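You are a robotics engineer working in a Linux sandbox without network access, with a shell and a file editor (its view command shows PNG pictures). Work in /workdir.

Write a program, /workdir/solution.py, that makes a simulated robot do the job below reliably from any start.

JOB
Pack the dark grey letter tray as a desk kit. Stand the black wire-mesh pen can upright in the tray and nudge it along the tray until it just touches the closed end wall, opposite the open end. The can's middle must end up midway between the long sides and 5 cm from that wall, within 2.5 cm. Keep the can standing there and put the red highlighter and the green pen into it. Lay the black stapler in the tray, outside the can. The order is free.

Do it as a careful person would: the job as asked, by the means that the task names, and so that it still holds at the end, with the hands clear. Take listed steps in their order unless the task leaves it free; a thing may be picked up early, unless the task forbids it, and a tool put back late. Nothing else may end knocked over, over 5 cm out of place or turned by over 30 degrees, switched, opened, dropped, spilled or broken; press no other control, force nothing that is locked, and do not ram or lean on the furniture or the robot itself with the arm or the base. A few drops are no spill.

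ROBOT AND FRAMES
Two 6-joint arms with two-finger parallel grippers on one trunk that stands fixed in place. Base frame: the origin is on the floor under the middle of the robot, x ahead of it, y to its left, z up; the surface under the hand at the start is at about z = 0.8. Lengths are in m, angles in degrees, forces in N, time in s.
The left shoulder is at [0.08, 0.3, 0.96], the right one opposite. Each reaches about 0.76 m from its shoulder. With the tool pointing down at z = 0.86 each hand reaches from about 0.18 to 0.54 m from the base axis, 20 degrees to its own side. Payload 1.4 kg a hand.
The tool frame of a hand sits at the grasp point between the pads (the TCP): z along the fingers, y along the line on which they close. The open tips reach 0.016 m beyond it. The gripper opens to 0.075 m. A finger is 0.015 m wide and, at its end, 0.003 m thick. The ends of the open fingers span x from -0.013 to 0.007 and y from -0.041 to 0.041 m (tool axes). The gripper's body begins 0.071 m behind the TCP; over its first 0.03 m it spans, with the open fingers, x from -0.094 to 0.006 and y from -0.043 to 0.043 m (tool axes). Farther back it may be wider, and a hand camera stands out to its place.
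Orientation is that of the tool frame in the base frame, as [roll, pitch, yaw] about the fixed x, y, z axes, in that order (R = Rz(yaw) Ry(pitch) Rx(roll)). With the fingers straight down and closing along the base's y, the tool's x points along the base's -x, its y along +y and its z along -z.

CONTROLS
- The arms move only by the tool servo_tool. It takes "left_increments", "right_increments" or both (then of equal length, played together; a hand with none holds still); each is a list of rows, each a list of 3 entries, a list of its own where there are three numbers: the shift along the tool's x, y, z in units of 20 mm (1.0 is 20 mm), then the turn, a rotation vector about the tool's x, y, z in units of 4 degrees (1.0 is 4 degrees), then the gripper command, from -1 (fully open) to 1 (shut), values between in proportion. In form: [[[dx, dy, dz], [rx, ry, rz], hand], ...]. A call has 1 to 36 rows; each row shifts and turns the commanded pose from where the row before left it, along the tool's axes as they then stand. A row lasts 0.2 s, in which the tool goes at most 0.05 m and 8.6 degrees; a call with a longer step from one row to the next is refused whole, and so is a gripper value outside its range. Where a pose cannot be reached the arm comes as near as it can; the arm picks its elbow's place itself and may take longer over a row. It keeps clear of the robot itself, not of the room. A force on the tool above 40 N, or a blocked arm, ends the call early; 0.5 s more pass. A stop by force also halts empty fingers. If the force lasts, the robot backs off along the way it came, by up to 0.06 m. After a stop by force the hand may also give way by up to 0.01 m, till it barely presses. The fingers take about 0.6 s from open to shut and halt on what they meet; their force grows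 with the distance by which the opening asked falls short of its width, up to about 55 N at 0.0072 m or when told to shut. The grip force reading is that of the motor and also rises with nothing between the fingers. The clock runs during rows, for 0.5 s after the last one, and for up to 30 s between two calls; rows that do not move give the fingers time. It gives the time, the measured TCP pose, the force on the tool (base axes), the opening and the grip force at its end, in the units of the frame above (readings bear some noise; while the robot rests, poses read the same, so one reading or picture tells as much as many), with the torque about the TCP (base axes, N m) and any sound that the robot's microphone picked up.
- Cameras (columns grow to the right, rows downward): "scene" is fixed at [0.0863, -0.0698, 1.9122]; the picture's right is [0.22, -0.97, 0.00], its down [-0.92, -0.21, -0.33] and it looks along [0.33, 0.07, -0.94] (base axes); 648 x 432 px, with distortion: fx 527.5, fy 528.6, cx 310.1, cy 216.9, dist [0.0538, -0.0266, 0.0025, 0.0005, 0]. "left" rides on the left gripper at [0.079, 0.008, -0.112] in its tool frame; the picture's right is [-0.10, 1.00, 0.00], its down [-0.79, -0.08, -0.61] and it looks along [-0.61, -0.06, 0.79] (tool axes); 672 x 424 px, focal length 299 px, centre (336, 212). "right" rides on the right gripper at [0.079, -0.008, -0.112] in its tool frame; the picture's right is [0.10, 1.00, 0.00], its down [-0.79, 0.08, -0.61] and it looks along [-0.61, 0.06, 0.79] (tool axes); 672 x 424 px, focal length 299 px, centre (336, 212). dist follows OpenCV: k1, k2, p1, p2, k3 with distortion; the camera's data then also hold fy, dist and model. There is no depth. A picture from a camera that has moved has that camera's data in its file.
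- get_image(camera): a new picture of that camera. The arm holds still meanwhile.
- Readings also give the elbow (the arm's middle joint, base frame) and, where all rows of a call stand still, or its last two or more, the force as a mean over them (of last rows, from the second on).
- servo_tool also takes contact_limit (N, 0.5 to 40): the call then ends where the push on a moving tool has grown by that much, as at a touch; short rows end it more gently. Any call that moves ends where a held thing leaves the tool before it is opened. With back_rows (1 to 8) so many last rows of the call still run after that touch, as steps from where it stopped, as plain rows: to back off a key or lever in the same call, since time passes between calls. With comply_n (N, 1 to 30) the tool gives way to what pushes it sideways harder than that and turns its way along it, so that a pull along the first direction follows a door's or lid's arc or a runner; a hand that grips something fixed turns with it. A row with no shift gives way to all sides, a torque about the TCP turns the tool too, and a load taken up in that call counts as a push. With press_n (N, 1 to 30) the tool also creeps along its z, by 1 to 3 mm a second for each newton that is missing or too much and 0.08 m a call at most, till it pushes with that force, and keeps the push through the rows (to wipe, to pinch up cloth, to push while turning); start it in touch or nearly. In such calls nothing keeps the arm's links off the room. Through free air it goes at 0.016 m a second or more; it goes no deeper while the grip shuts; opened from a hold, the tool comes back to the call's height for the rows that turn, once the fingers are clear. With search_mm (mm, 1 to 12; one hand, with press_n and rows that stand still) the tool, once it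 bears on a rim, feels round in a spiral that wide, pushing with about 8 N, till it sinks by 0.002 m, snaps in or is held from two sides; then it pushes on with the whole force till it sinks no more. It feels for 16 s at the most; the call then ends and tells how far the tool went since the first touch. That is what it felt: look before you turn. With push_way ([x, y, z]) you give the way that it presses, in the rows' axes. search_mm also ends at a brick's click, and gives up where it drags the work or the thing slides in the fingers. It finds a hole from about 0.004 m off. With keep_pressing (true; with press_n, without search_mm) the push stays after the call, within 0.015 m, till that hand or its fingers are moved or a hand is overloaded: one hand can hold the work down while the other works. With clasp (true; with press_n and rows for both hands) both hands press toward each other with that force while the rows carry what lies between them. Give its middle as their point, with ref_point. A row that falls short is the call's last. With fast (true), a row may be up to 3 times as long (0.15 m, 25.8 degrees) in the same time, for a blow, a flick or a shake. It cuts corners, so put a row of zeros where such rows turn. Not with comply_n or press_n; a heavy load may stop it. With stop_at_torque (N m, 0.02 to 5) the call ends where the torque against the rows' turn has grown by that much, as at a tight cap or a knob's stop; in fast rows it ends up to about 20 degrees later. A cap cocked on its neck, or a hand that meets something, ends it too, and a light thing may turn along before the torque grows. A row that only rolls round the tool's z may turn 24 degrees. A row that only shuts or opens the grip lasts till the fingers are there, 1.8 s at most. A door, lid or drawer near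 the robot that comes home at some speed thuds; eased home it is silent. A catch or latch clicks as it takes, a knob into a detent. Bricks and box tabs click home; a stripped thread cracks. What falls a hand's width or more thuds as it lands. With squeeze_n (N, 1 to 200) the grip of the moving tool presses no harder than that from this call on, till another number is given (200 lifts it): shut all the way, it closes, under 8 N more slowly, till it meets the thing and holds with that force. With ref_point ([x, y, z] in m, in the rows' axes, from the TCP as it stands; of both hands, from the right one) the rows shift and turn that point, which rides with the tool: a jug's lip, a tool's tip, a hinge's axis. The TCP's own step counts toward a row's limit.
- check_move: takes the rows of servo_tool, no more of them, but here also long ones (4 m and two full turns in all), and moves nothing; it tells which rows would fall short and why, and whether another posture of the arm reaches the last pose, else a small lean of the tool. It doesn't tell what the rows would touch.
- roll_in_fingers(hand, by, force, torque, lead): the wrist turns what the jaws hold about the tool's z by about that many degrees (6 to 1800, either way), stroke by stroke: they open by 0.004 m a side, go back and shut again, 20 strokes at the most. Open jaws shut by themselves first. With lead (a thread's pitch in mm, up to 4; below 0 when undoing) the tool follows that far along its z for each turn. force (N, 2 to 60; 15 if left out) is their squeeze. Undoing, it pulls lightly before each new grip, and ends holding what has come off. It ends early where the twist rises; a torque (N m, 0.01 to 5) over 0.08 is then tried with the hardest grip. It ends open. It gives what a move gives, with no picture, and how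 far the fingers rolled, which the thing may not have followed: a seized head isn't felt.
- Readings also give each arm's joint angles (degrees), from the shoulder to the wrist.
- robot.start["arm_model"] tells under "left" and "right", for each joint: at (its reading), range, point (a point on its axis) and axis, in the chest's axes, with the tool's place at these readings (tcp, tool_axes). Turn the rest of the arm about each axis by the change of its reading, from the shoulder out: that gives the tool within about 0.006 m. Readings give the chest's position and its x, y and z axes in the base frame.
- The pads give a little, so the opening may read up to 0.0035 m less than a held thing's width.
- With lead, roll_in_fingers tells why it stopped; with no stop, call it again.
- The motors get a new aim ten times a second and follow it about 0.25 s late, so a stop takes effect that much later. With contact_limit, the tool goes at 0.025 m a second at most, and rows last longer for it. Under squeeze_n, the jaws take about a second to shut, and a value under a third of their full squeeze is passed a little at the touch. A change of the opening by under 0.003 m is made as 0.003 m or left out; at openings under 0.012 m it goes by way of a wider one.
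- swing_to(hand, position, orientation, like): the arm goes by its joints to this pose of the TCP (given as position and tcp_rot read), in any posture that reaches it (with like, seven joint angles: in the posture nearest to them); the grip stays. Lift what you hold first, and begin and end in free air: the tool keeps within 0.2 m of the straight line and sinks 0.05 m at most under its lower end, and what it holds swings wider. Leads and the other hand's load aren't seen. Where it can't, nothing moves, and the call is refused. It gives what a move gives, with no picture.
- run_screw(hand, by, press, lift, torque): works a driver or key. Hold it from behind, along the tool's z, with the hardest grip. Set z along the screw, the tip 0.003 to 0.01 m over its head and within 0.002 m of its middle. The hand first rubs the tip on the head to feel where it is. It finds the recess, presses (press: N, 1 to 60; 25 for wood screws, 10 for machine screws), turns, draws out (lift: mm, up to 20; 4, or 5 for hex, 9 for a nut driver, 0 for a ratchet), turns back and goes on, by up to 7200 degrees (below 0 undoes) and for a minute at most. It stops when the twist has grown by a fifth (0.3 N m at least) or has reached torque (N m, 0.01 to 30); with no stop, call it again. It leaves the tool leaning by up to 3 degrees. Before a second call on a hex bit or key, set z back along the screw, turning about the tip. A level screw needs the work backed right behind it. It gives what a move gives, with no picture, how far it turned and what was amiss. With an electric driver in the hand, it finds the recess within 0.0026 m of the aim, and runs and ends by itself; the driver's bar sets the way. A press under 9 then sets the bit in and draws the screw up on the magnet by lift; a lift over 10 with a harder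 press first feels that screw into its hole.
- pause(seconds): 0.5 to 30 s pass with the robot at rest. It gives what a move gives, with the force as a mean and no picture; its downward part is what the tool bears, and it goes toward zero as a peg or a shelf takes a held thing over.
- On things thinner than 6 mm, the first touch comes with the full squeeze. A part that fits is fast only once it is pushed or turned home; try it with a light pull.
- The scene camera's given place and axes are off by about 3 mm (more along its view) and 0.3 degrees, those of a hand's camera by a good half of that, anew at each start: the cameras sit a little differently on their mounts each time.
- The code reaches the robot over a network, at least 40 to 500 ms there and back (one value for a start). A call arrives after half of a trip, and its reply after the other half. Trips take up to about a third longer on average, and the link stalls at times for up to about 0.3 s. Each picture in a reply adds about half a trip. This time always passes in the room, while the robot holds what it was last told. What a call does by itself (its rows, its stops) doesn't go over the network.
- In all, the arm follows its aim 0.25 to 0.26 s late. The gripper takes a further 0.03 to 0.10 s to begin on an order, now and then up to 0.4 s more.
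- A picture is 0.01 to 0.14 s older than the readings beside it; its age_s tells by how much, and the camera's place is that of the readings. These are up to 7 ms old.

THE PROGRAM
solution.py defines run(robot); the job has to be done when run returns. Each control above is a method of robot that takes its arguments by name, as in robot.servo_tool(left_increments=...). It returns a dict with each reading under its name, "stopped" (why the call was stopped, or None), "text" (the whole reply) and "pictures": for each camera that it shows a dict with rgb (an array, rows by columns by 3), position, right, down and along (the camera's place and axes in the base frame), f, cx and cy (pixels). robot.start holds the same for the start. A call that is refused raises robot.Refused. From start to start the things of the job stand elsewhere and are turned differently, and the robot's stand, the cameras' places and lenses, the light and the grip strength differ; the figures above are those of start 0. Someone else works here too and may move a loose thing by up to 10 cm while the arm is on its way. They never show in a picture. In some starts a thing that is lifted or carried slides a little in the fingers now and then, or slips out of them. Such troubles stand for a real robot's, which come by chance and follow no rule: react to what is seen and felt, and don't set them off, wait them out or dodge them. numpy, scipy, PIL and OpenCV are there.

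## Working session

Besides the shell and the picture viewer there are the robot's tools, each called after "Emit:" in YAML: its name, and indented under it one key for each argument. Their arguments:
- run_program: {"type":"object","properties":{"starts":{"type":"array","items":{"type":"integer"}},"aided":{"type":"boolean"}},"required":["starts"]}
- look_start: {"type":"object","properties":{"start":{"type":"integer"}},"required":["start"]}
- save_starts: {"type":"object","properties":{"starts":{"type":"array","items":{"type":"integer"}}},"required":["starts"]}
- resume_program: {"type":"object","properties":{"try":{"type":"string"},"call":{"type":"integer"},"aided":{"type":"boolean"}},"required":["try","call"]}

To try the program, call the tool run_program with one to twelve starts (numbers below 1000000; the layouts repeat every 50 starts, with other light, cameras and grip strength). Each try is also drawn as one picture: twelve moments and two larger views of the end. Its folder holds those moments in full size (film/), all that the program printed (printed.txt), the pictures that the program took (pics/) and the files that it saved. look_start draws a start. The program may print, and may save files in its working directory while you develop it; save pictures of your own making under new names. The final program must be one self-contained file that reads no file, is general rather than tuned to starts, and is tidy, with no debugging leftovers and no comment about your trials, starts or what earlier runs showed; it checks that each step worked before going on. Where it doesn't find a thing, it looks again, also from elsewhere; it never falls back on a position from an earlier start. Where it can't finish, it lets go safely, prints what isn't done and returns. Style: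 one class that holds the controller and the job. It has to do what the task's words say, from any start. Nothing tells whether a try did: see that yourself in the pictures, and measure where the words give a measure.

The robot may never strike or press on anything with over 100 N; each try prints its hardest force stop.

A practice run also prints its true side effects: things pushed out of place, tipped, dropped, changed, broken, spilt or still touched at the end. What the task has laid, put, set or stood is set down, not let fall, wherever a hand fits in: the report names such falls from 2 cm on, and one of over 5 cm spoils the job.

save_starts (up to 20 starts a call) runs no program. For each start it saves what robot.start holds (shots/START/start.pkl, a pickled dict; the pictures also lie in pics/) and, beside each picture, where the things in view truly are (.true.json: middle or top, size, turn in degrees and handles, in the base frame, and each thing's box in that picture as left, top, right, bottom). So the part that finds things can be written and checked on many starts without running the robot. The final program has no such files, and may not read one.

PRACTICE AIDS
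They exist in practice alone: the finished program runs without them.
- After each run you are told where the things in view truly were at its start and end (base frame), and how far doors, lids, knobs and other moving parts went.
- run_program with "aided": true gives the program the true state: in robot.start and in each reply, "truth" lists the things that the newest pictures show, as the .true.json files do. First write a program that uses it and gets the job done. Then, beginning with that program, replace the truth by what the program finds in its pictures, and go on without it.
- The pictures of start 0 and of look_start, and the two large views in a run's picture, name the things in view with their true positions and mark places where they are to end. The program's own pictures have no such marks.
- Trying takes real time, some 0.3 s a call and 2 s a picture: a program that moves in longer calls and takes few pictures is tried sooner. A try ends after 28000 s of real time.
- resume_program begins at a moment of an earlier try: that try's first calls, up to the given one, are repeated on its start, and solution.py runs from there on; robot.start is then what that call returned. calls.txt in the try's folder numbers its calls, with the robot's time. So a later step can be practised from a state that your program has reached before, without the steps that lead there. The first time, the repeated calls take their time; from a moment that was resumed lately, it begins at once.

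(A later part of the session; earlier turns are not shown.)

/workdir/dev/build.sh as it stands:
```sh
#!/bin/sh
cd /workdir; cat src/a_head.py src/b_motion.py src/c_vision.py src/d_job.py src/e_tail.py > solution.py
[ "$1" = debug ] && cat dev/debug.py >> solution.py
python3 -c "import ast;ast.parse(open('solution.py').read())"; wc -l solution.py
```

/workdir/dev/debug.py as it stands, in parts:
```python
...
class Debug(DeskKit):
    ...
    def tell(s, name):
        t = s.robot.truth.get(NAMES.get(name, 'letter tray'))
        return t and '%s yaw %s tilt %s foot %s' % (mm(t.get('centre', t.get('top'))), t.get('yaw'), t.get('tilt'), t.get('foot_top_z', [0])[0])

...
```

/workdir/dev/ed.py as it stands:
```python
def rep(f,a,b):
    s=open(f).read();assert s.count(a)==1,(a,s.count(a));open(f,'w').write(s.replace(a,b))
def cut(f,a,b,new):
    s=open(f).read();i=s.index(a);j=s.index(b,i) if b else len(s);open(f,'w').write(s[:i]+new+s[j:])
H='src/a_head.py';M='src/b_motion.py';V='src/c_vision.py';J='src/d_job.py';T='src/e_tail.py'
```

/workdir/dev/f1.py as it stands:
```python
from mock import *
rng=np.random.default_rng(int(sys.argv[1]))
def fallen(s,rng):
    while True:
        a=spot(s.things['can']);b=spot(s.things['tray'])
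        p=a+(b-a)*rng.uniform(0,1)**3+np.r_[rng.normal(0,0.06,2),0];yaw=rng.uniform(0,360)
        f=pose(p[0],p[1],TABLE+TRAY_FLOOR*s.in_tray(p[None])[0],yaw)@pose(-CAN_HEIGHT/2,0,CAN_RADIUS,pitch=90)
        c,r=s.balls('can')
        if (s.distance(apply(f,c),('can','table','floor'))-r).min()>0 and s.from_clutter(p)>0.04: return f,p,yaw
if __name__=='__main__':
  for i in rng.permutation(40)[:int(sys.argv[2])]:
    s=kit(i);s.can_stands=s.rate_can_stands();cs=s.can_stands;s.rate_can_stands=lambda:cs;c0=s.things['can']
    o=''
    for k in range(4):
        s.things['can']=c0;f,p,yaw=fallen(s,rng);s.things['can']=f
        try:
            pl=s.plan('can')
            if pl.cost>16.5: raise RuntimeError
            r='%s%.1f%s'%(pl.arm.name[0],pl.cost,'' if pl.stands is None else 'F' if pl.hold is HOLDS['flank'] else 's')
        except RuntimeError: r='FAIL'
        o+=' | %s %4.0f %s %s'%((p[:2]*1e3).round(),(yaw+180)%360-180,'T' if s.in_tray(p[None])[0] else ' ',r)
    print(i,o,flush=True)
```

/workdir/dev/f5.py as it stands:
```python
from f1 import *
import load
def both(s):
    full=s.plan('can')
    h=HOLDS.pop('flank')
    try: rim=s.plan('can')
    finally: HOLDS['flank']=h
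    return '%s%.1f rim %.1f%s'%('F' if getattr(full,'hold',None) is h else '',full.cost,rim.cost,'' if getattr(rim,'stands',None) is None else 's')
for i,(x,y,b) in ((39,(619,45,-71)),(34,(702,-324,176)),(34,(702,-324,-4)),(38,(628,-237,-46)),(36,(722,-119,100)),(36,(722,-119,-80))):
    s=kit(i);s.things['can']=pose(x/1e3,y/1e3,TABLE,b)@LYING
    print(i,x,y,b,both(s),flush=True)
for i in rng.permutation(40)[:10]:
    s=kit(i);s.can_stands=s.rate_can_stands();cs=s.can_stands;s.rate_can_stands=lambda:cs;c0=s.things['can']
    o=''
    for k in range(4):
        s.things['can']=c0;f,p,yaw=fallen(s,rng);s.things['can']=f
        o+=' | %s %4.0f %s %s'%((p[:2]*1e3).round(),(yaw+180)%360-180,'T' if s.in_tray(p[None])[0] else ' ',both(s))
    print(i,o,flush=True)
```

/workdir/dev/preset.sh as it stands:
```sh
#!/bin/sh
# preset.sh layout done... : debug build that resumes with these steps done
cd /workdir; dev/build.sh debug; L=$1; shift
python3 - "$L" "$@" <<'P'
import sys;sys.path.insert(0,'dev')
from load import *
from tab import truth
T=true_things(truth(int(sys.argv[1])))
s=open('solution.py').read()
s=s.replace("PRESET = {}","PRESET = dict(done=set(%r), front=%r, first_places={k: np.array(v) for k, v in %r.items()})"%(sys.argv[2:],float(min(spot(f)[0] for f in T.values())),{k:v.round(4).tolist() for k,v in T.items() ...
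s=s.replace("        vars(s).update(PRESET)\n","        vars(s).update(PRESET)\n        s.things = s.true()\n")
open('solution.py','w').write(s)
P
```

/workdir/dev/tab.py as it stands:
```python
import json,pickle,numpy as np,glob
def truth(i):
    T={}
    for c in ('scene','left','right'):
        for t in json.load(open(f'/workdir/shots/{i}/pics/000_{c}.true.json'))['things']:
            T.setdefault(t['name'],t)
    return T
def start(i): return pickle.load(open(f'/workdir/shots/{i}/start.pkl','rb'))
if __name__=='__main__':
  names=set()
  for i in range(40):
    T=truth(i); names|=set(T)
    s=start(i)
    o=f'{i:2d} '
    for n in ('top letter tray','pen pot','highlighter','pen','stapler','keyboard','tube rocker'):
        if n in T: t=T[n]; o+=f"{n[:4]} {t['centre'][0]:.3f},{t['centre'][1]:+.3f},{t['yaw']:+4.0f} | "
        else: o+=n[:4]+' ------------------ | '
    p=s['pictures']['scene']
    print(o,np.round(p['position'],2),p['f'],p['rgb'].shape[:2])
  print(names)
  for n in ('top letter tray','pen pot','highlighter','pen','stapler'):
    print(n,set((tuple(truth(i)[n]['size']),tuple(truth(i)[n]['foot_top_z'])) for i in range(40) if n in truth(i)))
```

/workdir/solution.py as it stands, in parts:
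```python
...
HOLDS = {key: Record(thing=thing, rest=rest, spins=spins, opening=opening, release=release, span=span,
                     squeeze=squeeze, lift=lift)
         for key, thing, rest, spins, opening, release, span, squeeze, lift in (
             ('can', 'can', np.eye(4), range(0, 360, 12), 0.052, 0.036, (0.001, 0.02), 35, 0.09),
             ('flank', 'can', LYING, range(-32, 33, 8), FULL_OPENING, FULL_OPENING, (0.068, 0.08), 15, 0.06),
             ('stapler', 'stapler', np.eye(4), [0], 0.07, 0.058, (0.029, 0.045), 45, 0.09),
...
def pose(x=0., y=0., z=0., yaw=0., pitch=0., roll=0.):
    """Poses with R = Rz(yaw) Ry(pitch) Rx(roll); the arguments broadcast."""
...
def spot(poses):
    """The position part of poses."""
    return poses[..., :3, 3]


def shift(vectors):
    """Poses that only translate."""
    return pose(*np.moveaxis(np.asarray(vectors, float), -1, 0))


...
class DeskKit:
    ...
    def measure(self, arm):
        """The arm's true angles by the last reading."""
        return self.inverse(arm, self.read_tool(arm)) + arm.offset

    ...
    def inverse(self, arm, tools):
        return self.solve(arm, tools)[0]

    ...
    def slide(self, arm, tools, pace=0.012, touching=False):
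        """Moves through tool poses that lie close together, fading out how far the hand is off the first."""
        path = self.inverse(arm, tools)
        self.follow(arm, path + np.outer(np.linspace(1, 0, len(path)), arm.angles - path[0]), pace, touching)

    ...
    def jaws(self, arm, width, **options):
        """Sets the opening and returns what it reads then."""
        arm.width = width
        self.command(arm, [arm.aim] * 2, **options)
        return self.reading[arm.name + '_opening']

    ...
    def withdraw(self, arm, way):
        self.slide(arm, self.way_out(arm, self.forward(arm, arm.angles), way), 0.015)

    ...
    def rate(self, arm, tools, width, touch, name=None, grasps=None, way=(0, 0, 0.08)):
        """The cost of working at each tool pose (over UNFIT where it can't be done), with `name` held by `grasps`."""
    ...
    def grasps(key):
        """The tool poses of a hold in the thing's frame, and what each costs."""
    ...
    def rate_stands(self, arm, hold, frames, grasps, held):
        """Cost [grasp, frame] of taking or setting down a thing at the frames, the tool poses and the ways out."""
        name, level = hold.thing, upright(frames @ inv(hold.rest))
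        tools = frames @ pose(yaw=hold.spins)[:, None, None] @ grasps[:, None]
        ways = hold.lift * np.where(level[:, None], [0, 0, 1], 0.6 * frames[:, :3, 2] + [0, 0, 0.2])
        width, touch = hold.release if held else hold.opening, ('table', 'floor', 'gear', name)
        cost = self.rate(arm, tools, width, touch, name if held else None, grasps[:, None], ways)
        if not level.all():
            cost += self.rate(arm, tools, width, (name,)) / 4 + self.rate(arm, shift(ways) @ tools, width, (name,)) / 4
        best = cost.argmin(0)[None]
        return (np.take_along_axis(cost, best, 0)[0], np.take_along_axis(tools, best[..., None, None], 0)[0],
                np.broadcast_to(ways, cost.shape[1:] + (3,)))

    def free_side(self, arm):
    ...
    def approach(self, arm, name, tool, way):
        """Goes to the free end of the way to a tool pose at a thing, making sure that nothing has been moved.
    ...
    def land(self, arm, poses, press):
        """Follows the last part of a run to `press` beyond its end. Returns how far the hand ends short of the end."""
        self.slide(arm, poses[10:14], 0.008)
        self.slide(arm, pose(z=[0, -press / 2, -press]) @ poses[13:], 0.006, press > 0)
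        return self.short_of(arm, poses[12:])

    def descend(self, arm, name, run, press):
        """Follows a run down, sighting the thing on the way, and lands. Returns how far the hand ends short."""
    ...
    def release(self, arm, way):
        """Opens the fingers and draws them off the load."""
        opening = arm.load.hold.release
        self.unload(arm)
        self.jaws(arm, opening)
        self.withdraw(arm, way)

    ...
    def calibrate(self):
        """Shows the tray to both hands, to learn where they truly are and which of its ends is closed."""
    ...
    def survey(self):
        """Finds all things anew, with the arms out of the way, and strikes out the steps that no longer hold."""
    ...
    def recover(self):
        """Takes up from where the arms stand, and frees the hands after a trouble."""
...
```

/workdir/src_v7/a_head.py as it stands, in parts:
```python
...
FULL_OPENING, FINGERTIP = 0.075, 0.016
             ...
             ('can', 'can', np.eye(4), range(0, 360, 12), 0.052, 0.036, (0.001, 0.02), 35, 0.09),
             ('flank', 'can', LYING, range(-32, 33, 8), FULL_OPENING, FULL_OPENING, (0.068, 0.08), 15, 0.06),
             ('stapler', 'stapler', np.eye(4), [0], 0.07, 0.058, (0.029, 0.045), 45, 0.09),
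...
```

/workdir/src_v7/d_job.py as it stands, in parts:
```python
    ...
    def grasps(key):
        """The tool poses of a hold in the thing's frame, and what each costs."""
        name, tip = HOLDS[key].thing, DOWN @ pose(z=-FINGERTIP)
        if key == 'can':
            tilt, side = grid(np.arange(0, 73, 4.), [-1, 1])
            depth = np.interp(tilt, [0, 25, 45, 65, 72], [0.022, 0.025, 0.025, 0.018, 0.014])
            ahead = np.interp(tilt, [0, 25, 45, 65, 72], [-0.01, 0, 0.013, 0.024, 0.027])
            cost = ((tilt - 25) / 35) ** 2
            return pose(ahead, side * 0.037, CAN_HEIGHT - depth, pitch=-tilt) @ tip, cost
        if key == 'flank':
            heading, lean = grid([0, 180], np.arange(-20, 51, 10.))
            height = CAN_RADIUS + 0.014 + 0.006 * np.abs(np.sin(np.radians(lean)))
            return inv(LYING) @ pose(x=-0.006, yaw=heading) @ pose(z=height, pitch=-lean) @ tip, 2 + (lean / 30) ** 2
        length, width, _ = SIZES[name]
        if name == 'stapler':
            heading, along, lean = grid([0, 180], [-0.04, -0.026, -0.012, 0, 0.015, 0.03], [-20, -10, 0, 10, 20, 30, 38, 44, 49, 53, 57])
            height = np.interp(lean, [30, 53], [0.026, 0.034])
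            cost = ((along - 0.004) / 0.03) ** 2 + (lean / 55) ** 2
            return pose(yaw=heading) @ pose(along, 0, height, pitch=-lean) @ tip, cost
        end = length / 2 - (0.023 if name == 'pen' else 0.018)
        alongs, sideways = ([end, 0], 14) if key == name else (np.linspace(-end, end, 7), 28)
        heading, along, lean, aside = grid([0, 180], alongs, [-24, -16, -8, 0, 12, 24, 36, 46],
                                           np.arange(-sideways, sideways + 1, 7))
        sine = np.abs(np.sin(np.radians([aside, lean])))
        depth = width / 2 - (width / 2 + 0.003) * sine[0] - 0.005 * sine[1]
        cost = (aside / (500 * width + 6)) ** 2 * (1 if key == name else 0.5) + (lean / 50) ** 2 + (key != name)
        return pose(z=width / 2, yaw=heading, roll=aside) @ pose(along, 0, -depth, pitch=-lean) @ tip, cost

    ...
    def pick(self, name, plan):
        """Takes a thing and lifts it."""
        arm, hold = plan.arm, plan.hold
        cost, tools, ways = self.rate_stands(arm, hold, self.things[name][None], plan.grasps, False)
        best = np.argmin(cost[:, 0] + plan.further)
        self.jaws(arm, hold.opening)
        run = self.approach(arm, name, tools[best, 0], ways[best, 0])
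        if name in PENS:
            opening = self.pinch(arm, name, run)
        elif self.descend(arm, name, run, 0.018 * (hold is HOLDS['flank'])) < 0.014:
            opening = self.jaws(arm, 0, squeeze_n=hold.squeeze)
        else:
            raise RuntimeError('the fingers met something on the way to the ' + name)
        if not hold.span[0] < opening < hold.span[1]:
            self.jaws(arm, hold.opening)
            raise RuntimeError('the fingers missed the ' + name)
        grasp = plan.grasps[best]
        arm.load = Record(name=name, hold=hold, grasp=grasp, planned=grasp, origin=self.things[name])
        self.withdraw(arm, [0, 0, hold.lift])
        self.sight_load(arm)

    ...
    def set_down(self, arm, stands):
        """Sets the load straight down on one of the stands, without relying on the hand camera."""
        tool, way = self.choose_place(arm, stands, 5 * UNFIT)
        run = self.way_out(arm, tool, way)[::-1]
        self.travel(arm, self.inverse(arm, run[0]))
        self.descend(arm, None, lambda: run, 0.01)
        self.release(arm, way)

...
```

```bash
cd /workdir && python3 - <<'P'
import sys; sys.path.insert(0,'dev')
from ed import *
rep(J,"""        width, touch = hold.release if held""","""        ways = -hold.lift * tools[..., :3, 2] if hold is HOLDS['flank'] else np.broadcast_to(ways, spot(tools).shape)
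        width, touch = hold.release if held""")
rep(J,"""        best = cost.argmin(0)[None]
        return (np.take_along_axis(cost, best, 0)[0], np.take_along_axis(tools, best[..., None, None], 0)[0],
                np.broadcast_to(ways, cost.shape[1:] + (3,)))
""","""        best = (cost.argmin(0), *np.indices(cost.shape[1:]))
        return cost[best], tools[best], ways[best]
""")
rep(J,"""        self.slide(arm, poses[10:14], 0.008)
        self.slide(arm, pose(z=[0, -press / 2, -press]) @ poses[13:], 0.006, press > 0)
""","""        way = spot(poses[-1]) - spot(poses[-2])
        self.slide(arm, poses[10:14], 0.008)
        self.slide(arm, shift(np.linspace(0, press * way / norm(way), 3)) @ poses[13:], 0.006, press > 0)
""")
P
dev/preset.sh 39
cat >> solution.py <<'P'


def run(robot):
    s = Debug(robot)
    try:
        s.recover(); s.survey(); s.calibrate()
        for press, squeeze, opening in ((0.01, 35, 0.075), (0.01, 35, 0.073), (0.005, 25, 0.075), (0.016, 35, 0.074), (0.016, 20, 0.075)):
            try:
                s.recover(); s.survey()
                hold = HOLDS['flank']
                hold.squeeze, hold.opening, hold.span = squeeze, opening, (0.06, 0.08)
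                firsts, costs = s.grasps('flank')
                opts = []
                for arm in s.arms:
                    c, tools, ways = s.rate_stands(arm, hold, s.things['can'][None], firsts, False)
                    k = np.argmin(c[:, 0] + costs)
                    opts.append((c[k, 0] + costs[k], arm.side, arm, tools[k, 0], ways[k, 0], k))
                c, _, arm, tool, way, k = min(opts, key=lambda o: o[:2])
                say('PLAN test', press, squeeze, opening, arm.name, round(c, 1), k, s.inverse(arm, tool).round())
                if c > 11:
                    break
                s.jaws(arm, opening)
                r = s.approach(arm, 'can', tool, way)
                s.descend(arm, 'can', r, press)
                s.jaws(arm, 0, squeeze_n=squeeze)
                arm.load = Record(name='can', hold=hold, grasp=firsts[k], planned=firsts[k], origin=s.things['can'])
                arm.angles = s.measure(arm)
                s.withdraw(arm, [0, 0, 0.04])
                s.jaws(arm, 0)
                say('  up', s.tell('can'))
                s.withdraw(arm, [0, 0, -0.04])
                s.release(arm, way)
                s.jaws(arm, 0.075)
                say('  after', s.tell('can'))
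            except RuntimeError as e:
                say('PRINT', str(e)[:100])
    except Exception:
        say(traceback.format_exc())
P
```

```text
1705 solution.py
```

Emit:
resume_program:
  try: "023_start39"
  call: 51
  aided: true

```text
start 39: the program ran to its end; ended at 464 s after 146 calls; force stops 0; side effects: pen pot in tipped; picture: runs/025_start39/film.png
truly, at the start (base frame, m): pen pot middle [0.544, 0.035, 0.849], turned -162.0 degrees; letter tray top [0.644, 0.326, 0.804], turned -6.0 degrees; highlighter middle [0.368, 0.012, 0.808], turned 75.0 degrees; pen middle [0.389, 0.224, 0.805], turned 134.0 degrees; stapler middle [0.389, 0.414, 0.816], turned 16.0 degrees; folded cleaning cloth middle [0.448, -0.328, 0.803], its own corners [[0.366, -0.251, 0.801], [0.366, -0.258, 0.803], [0.37, -0.258, 0.804], [0.377, -0.254, 0.805]], 27% lying open; stapler arm middle [0.39, 0.414, 0.841], turned to -0.0 degrees (shut 0.0, open 9.0); sponge middle [0.62, -0.35, 0.816]; top letter tray middle [0.644, 0.326, 0.835], turned -6.0 degrees; tube rocker power switch middle [0.681, -0.505, 0.821], turned to -12.0 degrees (shut -12.0, open 12.0); tip cabinet top drawer middle [0.553, -0.528, 0.613], slid to 0.0 (shut 0.0, open 0.4); tube rocker middle [0.77, -0.4, 0.852], turned -90.0 degrees; blood counter control key middle [0.638, 0.585, 1.025], slid to -0.0 (shut 0.0, open 0.002); blood counter clean key middle [0.638, 0.585, 1.06], slid to -0.0 (shut 0.0, open 0.002); blood counter tube drawer middle [0.658, 0.66, 0.902], slid to 0.0 (shut 0.0, open 0.11)
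truly, at the end (base frame, m): pen pot middle [0.736, 0.094, 0.839], turned -149.0 degrees; letter tray top [0.649, 0.332, 0.804], turned -4.0 degrees; highlighter middle [0.368, 0.012, 0.808], turned 75.0 degrees; pen middle [0.389, 0.224, 0.805], turned 134.0 degrees; stapler middle [0.389, 0.414, 0.816], turned 16.0 degrees; top letter tray middle [0.649, 0.332, 0.835], turned -4.0 degrees; folded cleaning cloth middle [0.448, -0.328, 0.803], its own corners [[0.366, -0.251, 0.801], [0.366, -0.258, 0.803], [0.37, -0.258, 0.804], [0.377, -0.254, 0.805]], 27% lying open; counter's lyse bottle middle [0.835, 0.485, 0.884], turned -90.0 degrees; blood counter lyse feed arm middle [0.851, 0.485, 0.958], turned to -0.0 degrees (shut 0.0, open 90.0)
truly, parts that move: stapler arm turns from 0 (shut) to 9 (open) degrees: -0 at the start, -0 to -0 on the way, -0 at the end; tube rocker power switch turns from -12 (shut) to 12 (open) degrees: -12 at the start, -12 to -12 on the way, -12 at the end; tip cabinet top drawer slides from 0 (shut) to 400 (open) mm: 0 at the start, 0 to 0 on the way, 0 at the end; blood counter control key slides from 0 (shut) to 2 (open) mm: -0 at the start, -0 to -0 on the way, -0 at the end; blood counter clean key slides from 0 (shut) to 2 (open) mm: -0 at the start, -0 to -0 on the way, -0 at the end; blood counter tube drawer slides from 0 (shut) to 110 (open) mm: 0 at the start, 0 to 0 on the way, 0 at the end; blood counter lyse feed arm turns from 0 (shut) to 90 (open) degrees: -0 at the start, -0 to -0 on the way, -0 at the end; blood counter count key slides from 0 (shut) to 2 (open) mm: -0 at the start, -0 to -0 on the way, -0 at the end
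```

```bash
cd /workdir && sed -n '/PLAN test/,$p' runs/025_start39/log.txt | grep -v "travel<\|^  sight\|descend<_run\|^SURVEY\|rise<" | sed 's/<_run[a-z_<]*//' | cut -c1-150 | head -90
```

```text
PLAN test 0.01 35 0.075 right 2.2 2 [30. 62. 45. 41. -5. 99.]
    #30 t220 r jaws n2 at [204 -509 1039] e[-0 1 -0] a0.1 F[1 -0 0] w0.0751  
    #40 t236 r land<land<descend n3 at [595 39 874] e[-1 0 2] a0.2 F[-14 -8 -2] w0.0751  
  MOVED #41 pen pot [619 45 840] by [2 1 -1] yaw -161.0 -161.0 tilt 91
    #41 t237 r land<land<descend n6 at [605 41 862] e[-1 -1 5] a0.3 F[-3 -2 1] w0.0751  
  landed -4
  MOVED #42 pen pot [621 46 839] by [32 14 1] yaw -161.0 -161.0 tilt 90
    #42 t241 r jaws n2 at [610 45 871] e[5 3 14] a1.8 F[-1 0 2] w0.0000  
    #43 t242 r withdraw n5 at [605 40 909] e[-2 -2 -2] a0.6 F[7 5 1] w0.0000 held-err [-25 -17 44] tilt 92/90 
    #44 t243 r jaws n2 at [605 40 909] e[-0 -0 -0] a0.0 F[7 4 1] w0.0000 held-err [-25 -17 44] tilt 92/90 
  up [648 58 840] yaw -160.0 tilt 90 foot 0.784
    #45 t245 r withdraw n5 at [606 41 870] e[1 1 1] a0.5 F[1 1 1] w0.0000 held-err [-24 -17 6] tilt 92/91 
  release can [649 59 839] yaw -161.0 tilt 91 foot 0.782
  MOVED #46 pen pot [649 59 839] by [6 3 1] yaw -161.0 -160.0 tilt 90
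    #46 t247 r jaws<release<release n2 at [606 41 870] e[-0 0 0] a0.1 F[0 1 0] w0.0751  
    #47 t248 r withdraw<release<release n6 at [575 31 915] e[-1 0 -5] a0.6 F[6 2 -1] w0.0751  
  released can [655 62 840] yaw -160.0 tilt 90 foot 0.784
    #48 t249 r jaws n2 at [575 31 915] e[-0 0 0] a0.0 F[5 2 -1] w0.0751  
  after [655 62 840] yaw -160.0 tilt 90 foot 0.784
PLAN test 0.01 35 0.073 left 2.5 4 [-28.  61.  46.  37.   9.  49.]
    #56 t278 l jaws n2 at [202 506 1035] e[-0 -0 -0] a0.0 F[1 2 1] w0.0748  
    #66 t295 l land<land<descend n3 at [627 63 872] e[-1 -0 -1] a0.2 F[-5 2 1] w0.0748  
  MOVED #67 pen pot [655 62 840] by [4 -1 0] yaw -160.0 -160.0 tilt 90
    #67 t297 l land<land<descend n5 at [640 60 863] e[1 -1 5] a0.6 F[-8 3 0] w0.0742  
  landed -3
    #68 t298 l jaws n2 at [641 60 863] e[2 -1 5] a0.6 F[-8 5 1] w0.0737  
    #69 t300 l withdraw n5 at [638 62 895] e[-2 3 -8] a1.6 F[-8 3 -2] w0.0737 held-err [1 -6 -2] tilt 91/91 
    #70 t301 l jaws n2 at [638 62 895] e[-0 0 0] a0.1 F[-7 3 -3] w0.0737 held-err [1 -6 -2] tilt 91/91 
  up [656 64 871] yaw -161.0 tilt 91 foot 0.814
    #71 t302 l withdraw n5 at [636 63 865] e[2 -1 9] a1.4 F[10 -5 -0] w0.0734 held-err [0 -8 -1] tilt 88/89 
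  release can [657 66 840] yaw -158.0 tilt 89 foot 0.783
    #72 t304 l jaws<release<release n2 at [636 63 864] e[-0 -0 -1] a0.1 F[1 1 -0] w0.0751  
    #73 t306 l withdraw<release<release n6 at [601 72 909] e[-0 1 -3] a0.4 F[4 -1 -1] w0.0751  
  released can [657 66 840] yaw -159.0 tilt 90 foot 0.784
    #74 t307 l jaws n2 at [601 72 909] e[0 -0 0] a0.0 F[4 -3 -0] w0.0751  
  after [657 66 840] yaw -159.0 tilt 90 foot 0.784
PLAN test 0.005 25 0.075 left 2.5 4 [-27.  63.  42.  38.   9.  49.]
    #82 t335 l jaws n2 at [205 508 1038] e[-0 -0 -0] a0.1 F[2 1 2] w0.0751  
    #92 t350 l land<land<descend n3 at [636 66 872] e[0 -1 -1] a0.1 F[-8 4 -0] w0.0751  
    #93 t351 l land<land<descend n4 at [643 65 864] e[-0 -0 2] a0.2 F[-9 3 -1] w0.0751  
  landed -2
  MOVED #94 pen pot [657 66 840] by [4 -1 0] yaw -159.0 -158.0 tilt 90
    #94 t353 l jaws n2 at [646 64 865] e[3 -1 2] a0.7 F[5 -2 2] w0.0725  
    #95 t354 l withdraw n5 at [639 67 899] e[-2 1 -6] a1.1 F[12 -7 -1] w0.0719 held-err [4 -6 1] tilt 88/89 
    #96 t355 l jaws n2 at [639 66 898] e[-0 -1 -0] a0.2 F[8 -4 -0] w0.0719 held-err [4 -7 1] tilt 88/89 
  up [656 68 872] yaw -157.0 tilt 89 foot 0.815
    #97 t357 l withdraw n5 at [643 65 865] e[4 -1 6] a1.5 F[3 -1 1] w0.0719 held-err [2 -8 0] tilt 87/90 
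  release can [662 68 840] yaw -157.0 tilt 90 foot 0.783
    #98 t358 l jaws<release<release n2 at [643 65 865] e[0 -0 0] a0.1 F[-0 1 0] w0.0751  
    #99 t360 l withdraw<release<release n6 at [607 73 911] e[-1 0 -2] a0.7 F[-0 -0 -1] w0.0751  
  released can [662 68 840] yaw -157.0 tilt 90 foot 0.784
    #100 t361 l jaws n2 at [607 73 911] e[-0 -0 0] a0.1 F[4 -2 -1] w0.0751  
  after [662 68 840] yaw -157.0 tilt 90 foot 0.784
PLAN test 0.016 35 0.074 left 2.6 4 [-27.  66.  37.  41.  10.  48.]
    #108 t388 l jaws n2 at [205 507 1036] e[-0 -0 -0] a0.0 F[2 1 1] w0.0751  
    #118 t403 l land<land<descend n3 at [643 69 874] e[1 -1 1] a0.2 F[-2 1 -0] w0.0751  
  MOVED #119 pen pot [662 68 840] by [10 -1 0] yaw -157.0 -155.0 tilt 90
    #119 t406 l land<land<descend n6 at [660 65 863] e[5 -2 10] a1.9 F[-1 0 1] w0.0734  
  landed -3
    #120 t407 l jaws n2 at [660 65 863] e[5 -2 10] a1.9 F[-1 1 2] w0.0737  
    #121 t409 l withdraw n9 at [612 87 890] e[-6 5 -13] a2.2 F[5 -2 -2] w0.0731 held-err [-0 -6 6] tilt 69/70 
    #122 t410 l jaws n2 at [612 87 890] e[0 -0 -0] a0.1 F[5 -2 -3] w0.0731 held-err [1 -6 5] tilt 69/70 
  up [641 85 871] yaw -131.0 tilt 70 foot 0.803
  MOVED #123 letter tray [644 328 804] by [2 1 0] yaw -6.0 -6.0 tilt None
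    #123 t412 l withdraw n5 at [617 88 874] e[5 2 24] a3.7 F[-4 2 6] w0.0731 held-err [-0 -6 3] tilt 69/71 
  release can [648 87 859] yaw -128.0 tilt 71 foot 0.792
  MOVED #124 pen pot [648 87 859] by [53 13 -19] yaw -128.0 -151.0 tilt 90
    #124 t412 l jaws<release<release n2 at [618 88 875] e[0 -0 1] a0.2 F[-5 3 5] w0.0751  
  MOVED #125 pen pot [701 100 840] by [-3 -1 -1] yaw -151.0 -151.0 tilt 90
  MOVED #125 letter tray [647 329 804] by [-2 0 0] yaw -5.0 -6.0 tilt None
    #125 t414 l withdraw<release<release n6 at [584 91 912] e[2 -4 -10] a2.2 F[5 -1 -1] w0.0751  
  released can [698 99 839] yaw -151.0 tilt 90 foot 0.791
    #126 t415 l jaws n2 at [584 91 912] e[-0 0 -0] a0.0 F[5 -1 -2] w0.0751  
  after [698 99 839] yaw -151.0 tilt 90 foot 0.791
PLAN test 0.016 20 0.075 left 3.0 5 [-22.  64.  43.  30.   3.  49.]
    #134 t443 l jaws n2 at [204 505 1036] e[0 0 0] a0.0 F[1 0 -0] w0.0751  
    #144 t459 l land<land<descend n3 at [674 101 871] e[1 0 -1] a0.4 F[-10 4 -0] w0.0751  
  MOVED #145 pen pot [698 99 839] by [16 -7 0] yaw -151.0 -150.0 tilt 91
    #145 t460 l land<land<descend n6 at [697 94 865] e[8 -2 11] a2.2 F[7 -3 2] w0.0751  
  landed -1
  MOVED #146 pen pot [714 92 839] by [22 2 0] yaw -150.0 -149.0 tilt 91
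  MOVED #146 letter tray [646 329 804] by [3 3 0] yaw -6.0 -4.0 tilt None
  STOP #146 jaws time: 463.6 | left_position: [0.7053, 0.0931, 0.8817] | left_tcp_rot: [140.1, 27.5, 99.9] | left_contact_force: [-6.7, 2.6, 0.8] | le
PRINT the left arm was stopped: stopped in row 1 (left hand): the held thing left the tool; the commanded 
```

```bash
cd /workdir && python3 - <<'P'
import sys; sys.path.insert(0,'dev')
from ed import *
rep(H,"range(-32, 33, 8), FULL_OPENING, FULL_OPENING, (0.068, 0.08), 15, 0.06)","range(-16, 17, 8), FULL_OPENING, FULL_OPENING, (0.07, 0.08), 30, 0.06)")
rep(J,"@ tip, 2 + (lean / 30) ** 2","@ tip, 4 + (lean / 30) ** 2")
rep(J,"0.018 * (hold is HOLDS['flank'])","0.01 * (hold is HOLDS['flank'])")
rep(J,"self.descend(arm, None, lambda: run, 0.01)","self.descend(arm, None, lambda: run, 0.008)")
P
dev/build.sh; cd dev; export OMP_NUM_THREADS=1 OPENBLAS_NUM_THREADS=1; sed -i 's/^def both(s):/def both(s):\n    full=s.plan("can");return "%s%.1f"%("F" if getattr(full,"hold",None) is HOLDS["flank"] else "",full.cost)/' f5.py; time timeout 560 python3 f5.py 1
```

```text
1471 solution.py
39 619 45 -71 6.4
34 702 -324 176 F17.1
34 702 -324 -4 F76.0
38 628 -237 -46 F8.0
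36 722 -119 100 4.3
36 722 -119 -80 296.3
9  | [ 655. -125.]  -11   F8.5 | [ 804. -211.]  -80   inf | [ 681. -150.]  -53   F11.1 | [ 684. -179.] -177   2.7
23  | [ 508. -186.]  -65   F6.1 | [ 544. -141.]  -71   F6.8 | [ 461. -175.]  101   0.4 | [ 507. -152.]  -13   F8.6
17  | [ 752. -145.]  152   5.8 | [560. -99.]   23   F8.3 | [591. -96.]  155   3.6 | [641.  57.]  123 T F8.0
28  | [571. -78.]  -55 T 21.3 | [ 581. -226.]  109   F12.5 | [521.  32.] -142 T 4.3 | [471. -20.]  -96 T F15.2
0  | [ 606. -159.]   90   2.8 | [ 544. -159.]   67   1.9 | [ 515. -111.]  -17   F10.2 | [614. 102.]  -56 T F13.2
7  | [ 516. -150.]   95   0.6 | [490. -39.] -126   1.2 | [ 640. -101.] -113   F7.3 | [ 581. -140.]   29   F6.7
6  | [ 774. -300.]   22   inf | [ 727. -255.]  122   2.0 | [ 786. -203.]  -45   inf | [ 749. -215.] -136   5.4
22  | [ 663. -113.]   33   F9.3 | [679.  80.] -111 T 27.5 | [ 717. -109.]  -13   F10.3 | [713. -54.] -162   0.9
15  | [ 856. -195.] -153   2.7 | [756.   6.]   20 T inf | [ 738. -123.]   90   inf | [ 812. -226.] -149   4.2
16  | [463. -44.] -134   1.1 | [ 557. -220.]  109   F6.4 | [ 572. -230.] -136   5.0 | [ 614. -219.]  -20   F46.0
real	3m6.557s
user	3m5.830s
sys	0m0.707s
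```

```bash
cd /workdir && python3 - <<'P'
import sys; sys.path.insert(0,'dev')
from ed import *
rep(H,"range(-16, 17, 8), FULL_OPENING","range(-32, 33, 8), FULL_OPENING")
rep(J,"""        ways = -hold.lift * tools[..., :3, 2] if hold is HOLDS['flank'] else np.broadcast_to(ways, spot(tools).shape)
""","""        ways, cost = np.broadcast_to(ways, spot(tools).shape), 0
        if hold is HOLDS['flank']:
            ways, cost = -hold.lift * tools[..., :3, 2], (np.reshape(hold.spins, (-1, 1, 1)) / 26) ** 2
""")
rep(J,"cost = self.rate(arm, tools, width, touch, name if held","cost = cost + self.rate(arm, tools, width, touch, name if held")
rep(J,"@ tip, 4 + (lean / 30) ** 2","@ tip, 3.5 + (lean / 30) ** 2")
P
dev/build.sh; awk 'length>120' solution.py | wc -l;  awk 'length>130' solution.py | wc -l; which pyflakes flake8 pycodestyle black; python3 -c "import pyflakes" 
```

```text
1473 solution.py
37
8which: no pyflakes in (/usr/local/sbin:/usr/local/bin:/usr/sbin:/usr/bin:/sbin:/bin)
which: no flake8 in (/usr/local/sbin:/usr/local/bin:/usr/sbin:/usr/bin:/sbin:/bin)
which: no pycodestyle in (/usr/local/sbin:/usr/local/bin:/usr/sbin:/usr/bin:/sbin:/bin)
which: no black in (/usr/local/sbin:/usr/local/bin:/usr/sbin:/usr/bin:/sbin:/bin)
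Traceback (most recent call last):
  File "<string>", line 1, in <module>
    import pyflakes
ModuleNotFoundError: No module named 'pyflakes'
```

```bash
cd /workdir && for f in src/*.py; do awk -v f=$f 'length>120 {print f":"NR": "$0}' $f; done; cat dev/ed.py
```

```text
src/a_head.py:62:     'can': Record(colour=BLACK, level=0.6, height=0.004, core=0.016, fill=0.9, step=0.004, turn=360, sure=0.22, found=0.3),
src/a_head.py:63:     'stapler': Record(colour=BLACK, level=0.6, height=0.03, core=0.008, fill=0.9, step=0.007, turn=8, sure=0.26, found=0.5),
src/a_head.py:64:     'highlighter': Record(colour=RED, level=0.65, height=0.008, core=0, fill=0.9, step=0.004, turn=8, sure=0.35, found=0.45),
src/b_motion.py:28:         links = [length * np.stack([np.sin(slope) * np.cos(azimuth), np.sin(slope) * np.sin(azimuth), np.cos(slope)], -1)
src/b_motion.py:39:         """The angles for tool poses, and the leeway: the degrees left to a joint's end or the mm left to full stretch."""
src/b_motion.py:137:             paths = np.clip(arm.angles + (share[:, None] + warp) * span + bow, LOWEST + arm.offset, HIGHEST + arm.offset)
src/b_motion.py:163:         runs = [self.ascent(arm, tool, np.asarray(way), give, np.linspace(0, 1, 16)) for give in (0, 3, 6, 10, 15, 22, 30)]
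src/c_vision.py:18:                  + [(length, y, 0, 1) for y in np.linspace(-0.105, 0.105, 10)] + [(-length, y, 0, -1) for y in (-0.108, 0.108)])
src/c_vision.py:21:         tray += [([[0.006 - length, y, 0], [0.005 - length, y, 0.02]], [0, -1, 0], 0.05, DARK) for y in np.linspace(-0.075, 0.075, 18)]
src/c_vision.py:31:             stapler += [([[x, side * y, z] for side in (-1, 1) for y, z in cut], [way, 0, 0], 0.019, BLACK) for way in (-1, 1)]
src/c_vision.py:32:         for way, cut in ((-1, ((0.0755, 0.002), (0.07, 0.047), (0.0646, 0.055))), (1, ((0.075, 0.002), (0.073, 0.032), (0.067, 0.042)))):
src/c_vision.py:37:         pen = (rod(-0.052, -0.019, 6, 0.0045, GREEN) + rod(-0.006, 0.018, 5, 0.0048, GREEN) + rod(0.029, 0.05, 4, 0.005, BLACK)
src/c_vision.py:55:             lens, ideal = [np.array([[focal, 0, centre[0]], [0, fy, centre[1]], [0, 0, 1]]) for fy in (picture.get('fy', focal), focal)]
src/c_vision.py:56:             maps = cv2.initUndistortRectifyMap(lens, np.array(picture['dist'], float), None, ideal, rgb.shape[1::-1], cv2.CV_32FC1)
src/c_vision.py:120:         return pixels * view.focal + view.centre, normal, depth[..., 0], outline.points[np.arange(x.shape[1]), outermost[..., 0]]
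src/c_vision.py:131:         return cv2.remap(view.blurred[blur], x.astype(np.float32), y.astype(np.float32), cv2.INTER_LINEAR, borderValue=np.nan)
src/c_vision.py:143:             start, end = [apply(inv(resting['tray']), point)[..., :2] for point in (points, points + up_to(TRAY_HEIGHT))]
src/c_vision.py:149:             hidden |= (norm(middle - share[..., None] * way, axis=-1) < CAN_RADIUS) & (points[..., 2] < TABLE + CAN_HEIGHT)
src/c_vision.py:153:         """How well the thing's outline fits at each frame (0 to 1), looking `gap` pixels to both sides, and the share seen."""
src/c_vision.py:208:         score = np.concatenate([self.match(view, name, part, gap)[0] for part in np.array_split(frames, len(frames) // 2000 + 1)])
src/c_vision.py:251:             if fit.seen < (0.3 if upright(fit.frame) else 0.6) or name == 'tray' and alike < 0.5 or any(away(fit, place) < 0.02 for place in wrong):
src/c_vision.py:268:         return self.face_mouth(view, best) if best and view.close and name == 'can' and not upright(best.frame) else best
src/c_vision.py:271:         """Looks for a thing in a view, but not at the `wrong` places, and notes where it is. Returns whether it was found."""
src/c_vision.py:298:         cells = np.stack(np.meshgrid(np.arange(120) / 100, np.arange(-70, 70) / 100, [TABLE + 0.01], indexing='ij'), -1)[:, :, 0]
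src/c_vision.py:366:         good = np.isfinite(rise).all(1) & (np.nan_to_num(rise).max(1) > 0.1) & ~self.screened(spot(view.pose), name, apply(frame, points))
src/d_job.py:19:             heading, along, lean = grid([0, 180], [-0.04, -0.026, -0.012, 0, 0.015, 0.03], [-20, -10, 0, 10, 20, 30, 38, 44, 49, 53, 57])
src/d_job.py:50:         taken = [apply(self.things[name], self.balls(name)[0]) for name in PENS if name in self.done] or [arm.root[None]]
src/d_job.py:78:         frames = pose(x, y, z + CAN_RADIUS * np.abs(np.sin(np.radians(lean))), np.degrees(np.arctan2(y - arm.root[1], x - arm.root[0])), lean)
src/d_job.py:97:             keep = np.flatnonzero(self.in_tray(settled).all(1) & (gap > 0.008) & (height < 0.018))[:count + len(arm.spots)]
src/d_job.py:98:             cost, tools, ways = self.rate_stands(arm, HOLDS['stapler'], self.things['tray'] @ frames[keep], grasps, True)
src/d_job.py:185:             if self.scores.get(other, 0) > LOOKS[other].found and fit.seen > 0.6 and fit.score < 0.5 * self.scores[other]:
src/d_job.py:226:                 self.slide(arm, np.array([self.forward(arm, arm.angles), pose(z=short + lift) @ poses[-1]]), 0.004, True)
src/d_job.py:257:         self.things[load.name] = pose(*middle[:2], height, bearing(frame[:3, :3] @ load.hold.rest[0, :3])) @ load.hold.rest
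src/d_job.py:378:                 settings = np.clip(self.random.normal(np.tile(settings[best], (30, 1)), spread * (high - low)), low, high)
src/d_job.py:402:         """Pushes the standing can along the tray until it meets the closed end; stands it anew if it can't be pushed."""
src/d_job.py:421:         way = max(((self.push_end(push.aside) - place) * [1, 1, 0] for place in (start, spot(self.things['can']))), key=norm)
src/e_tail.py:5:         return 'tray' in self.things and (np.abs(apply(inv(self.things['tray']), points)[..., :2]) < TRAY_INSIDE).all(-1)
def rep(f,a,b):
    s=open(f).read();assert s.count(a)==1,(a,s.count(a));open(f,'w').write(s.replace(a,b))
def cut(f,a,b,new):
    s=open(f).read();i=s.index(a);j=s.index(b,i) if b else len(s);open(f,'w').write(s[:i]+new+s[j:])
H='src/a_head.py';M='src/b_motion.py';V='src/c_vision.py';J='src/d_job.py';T='src/e_tail.py'
```

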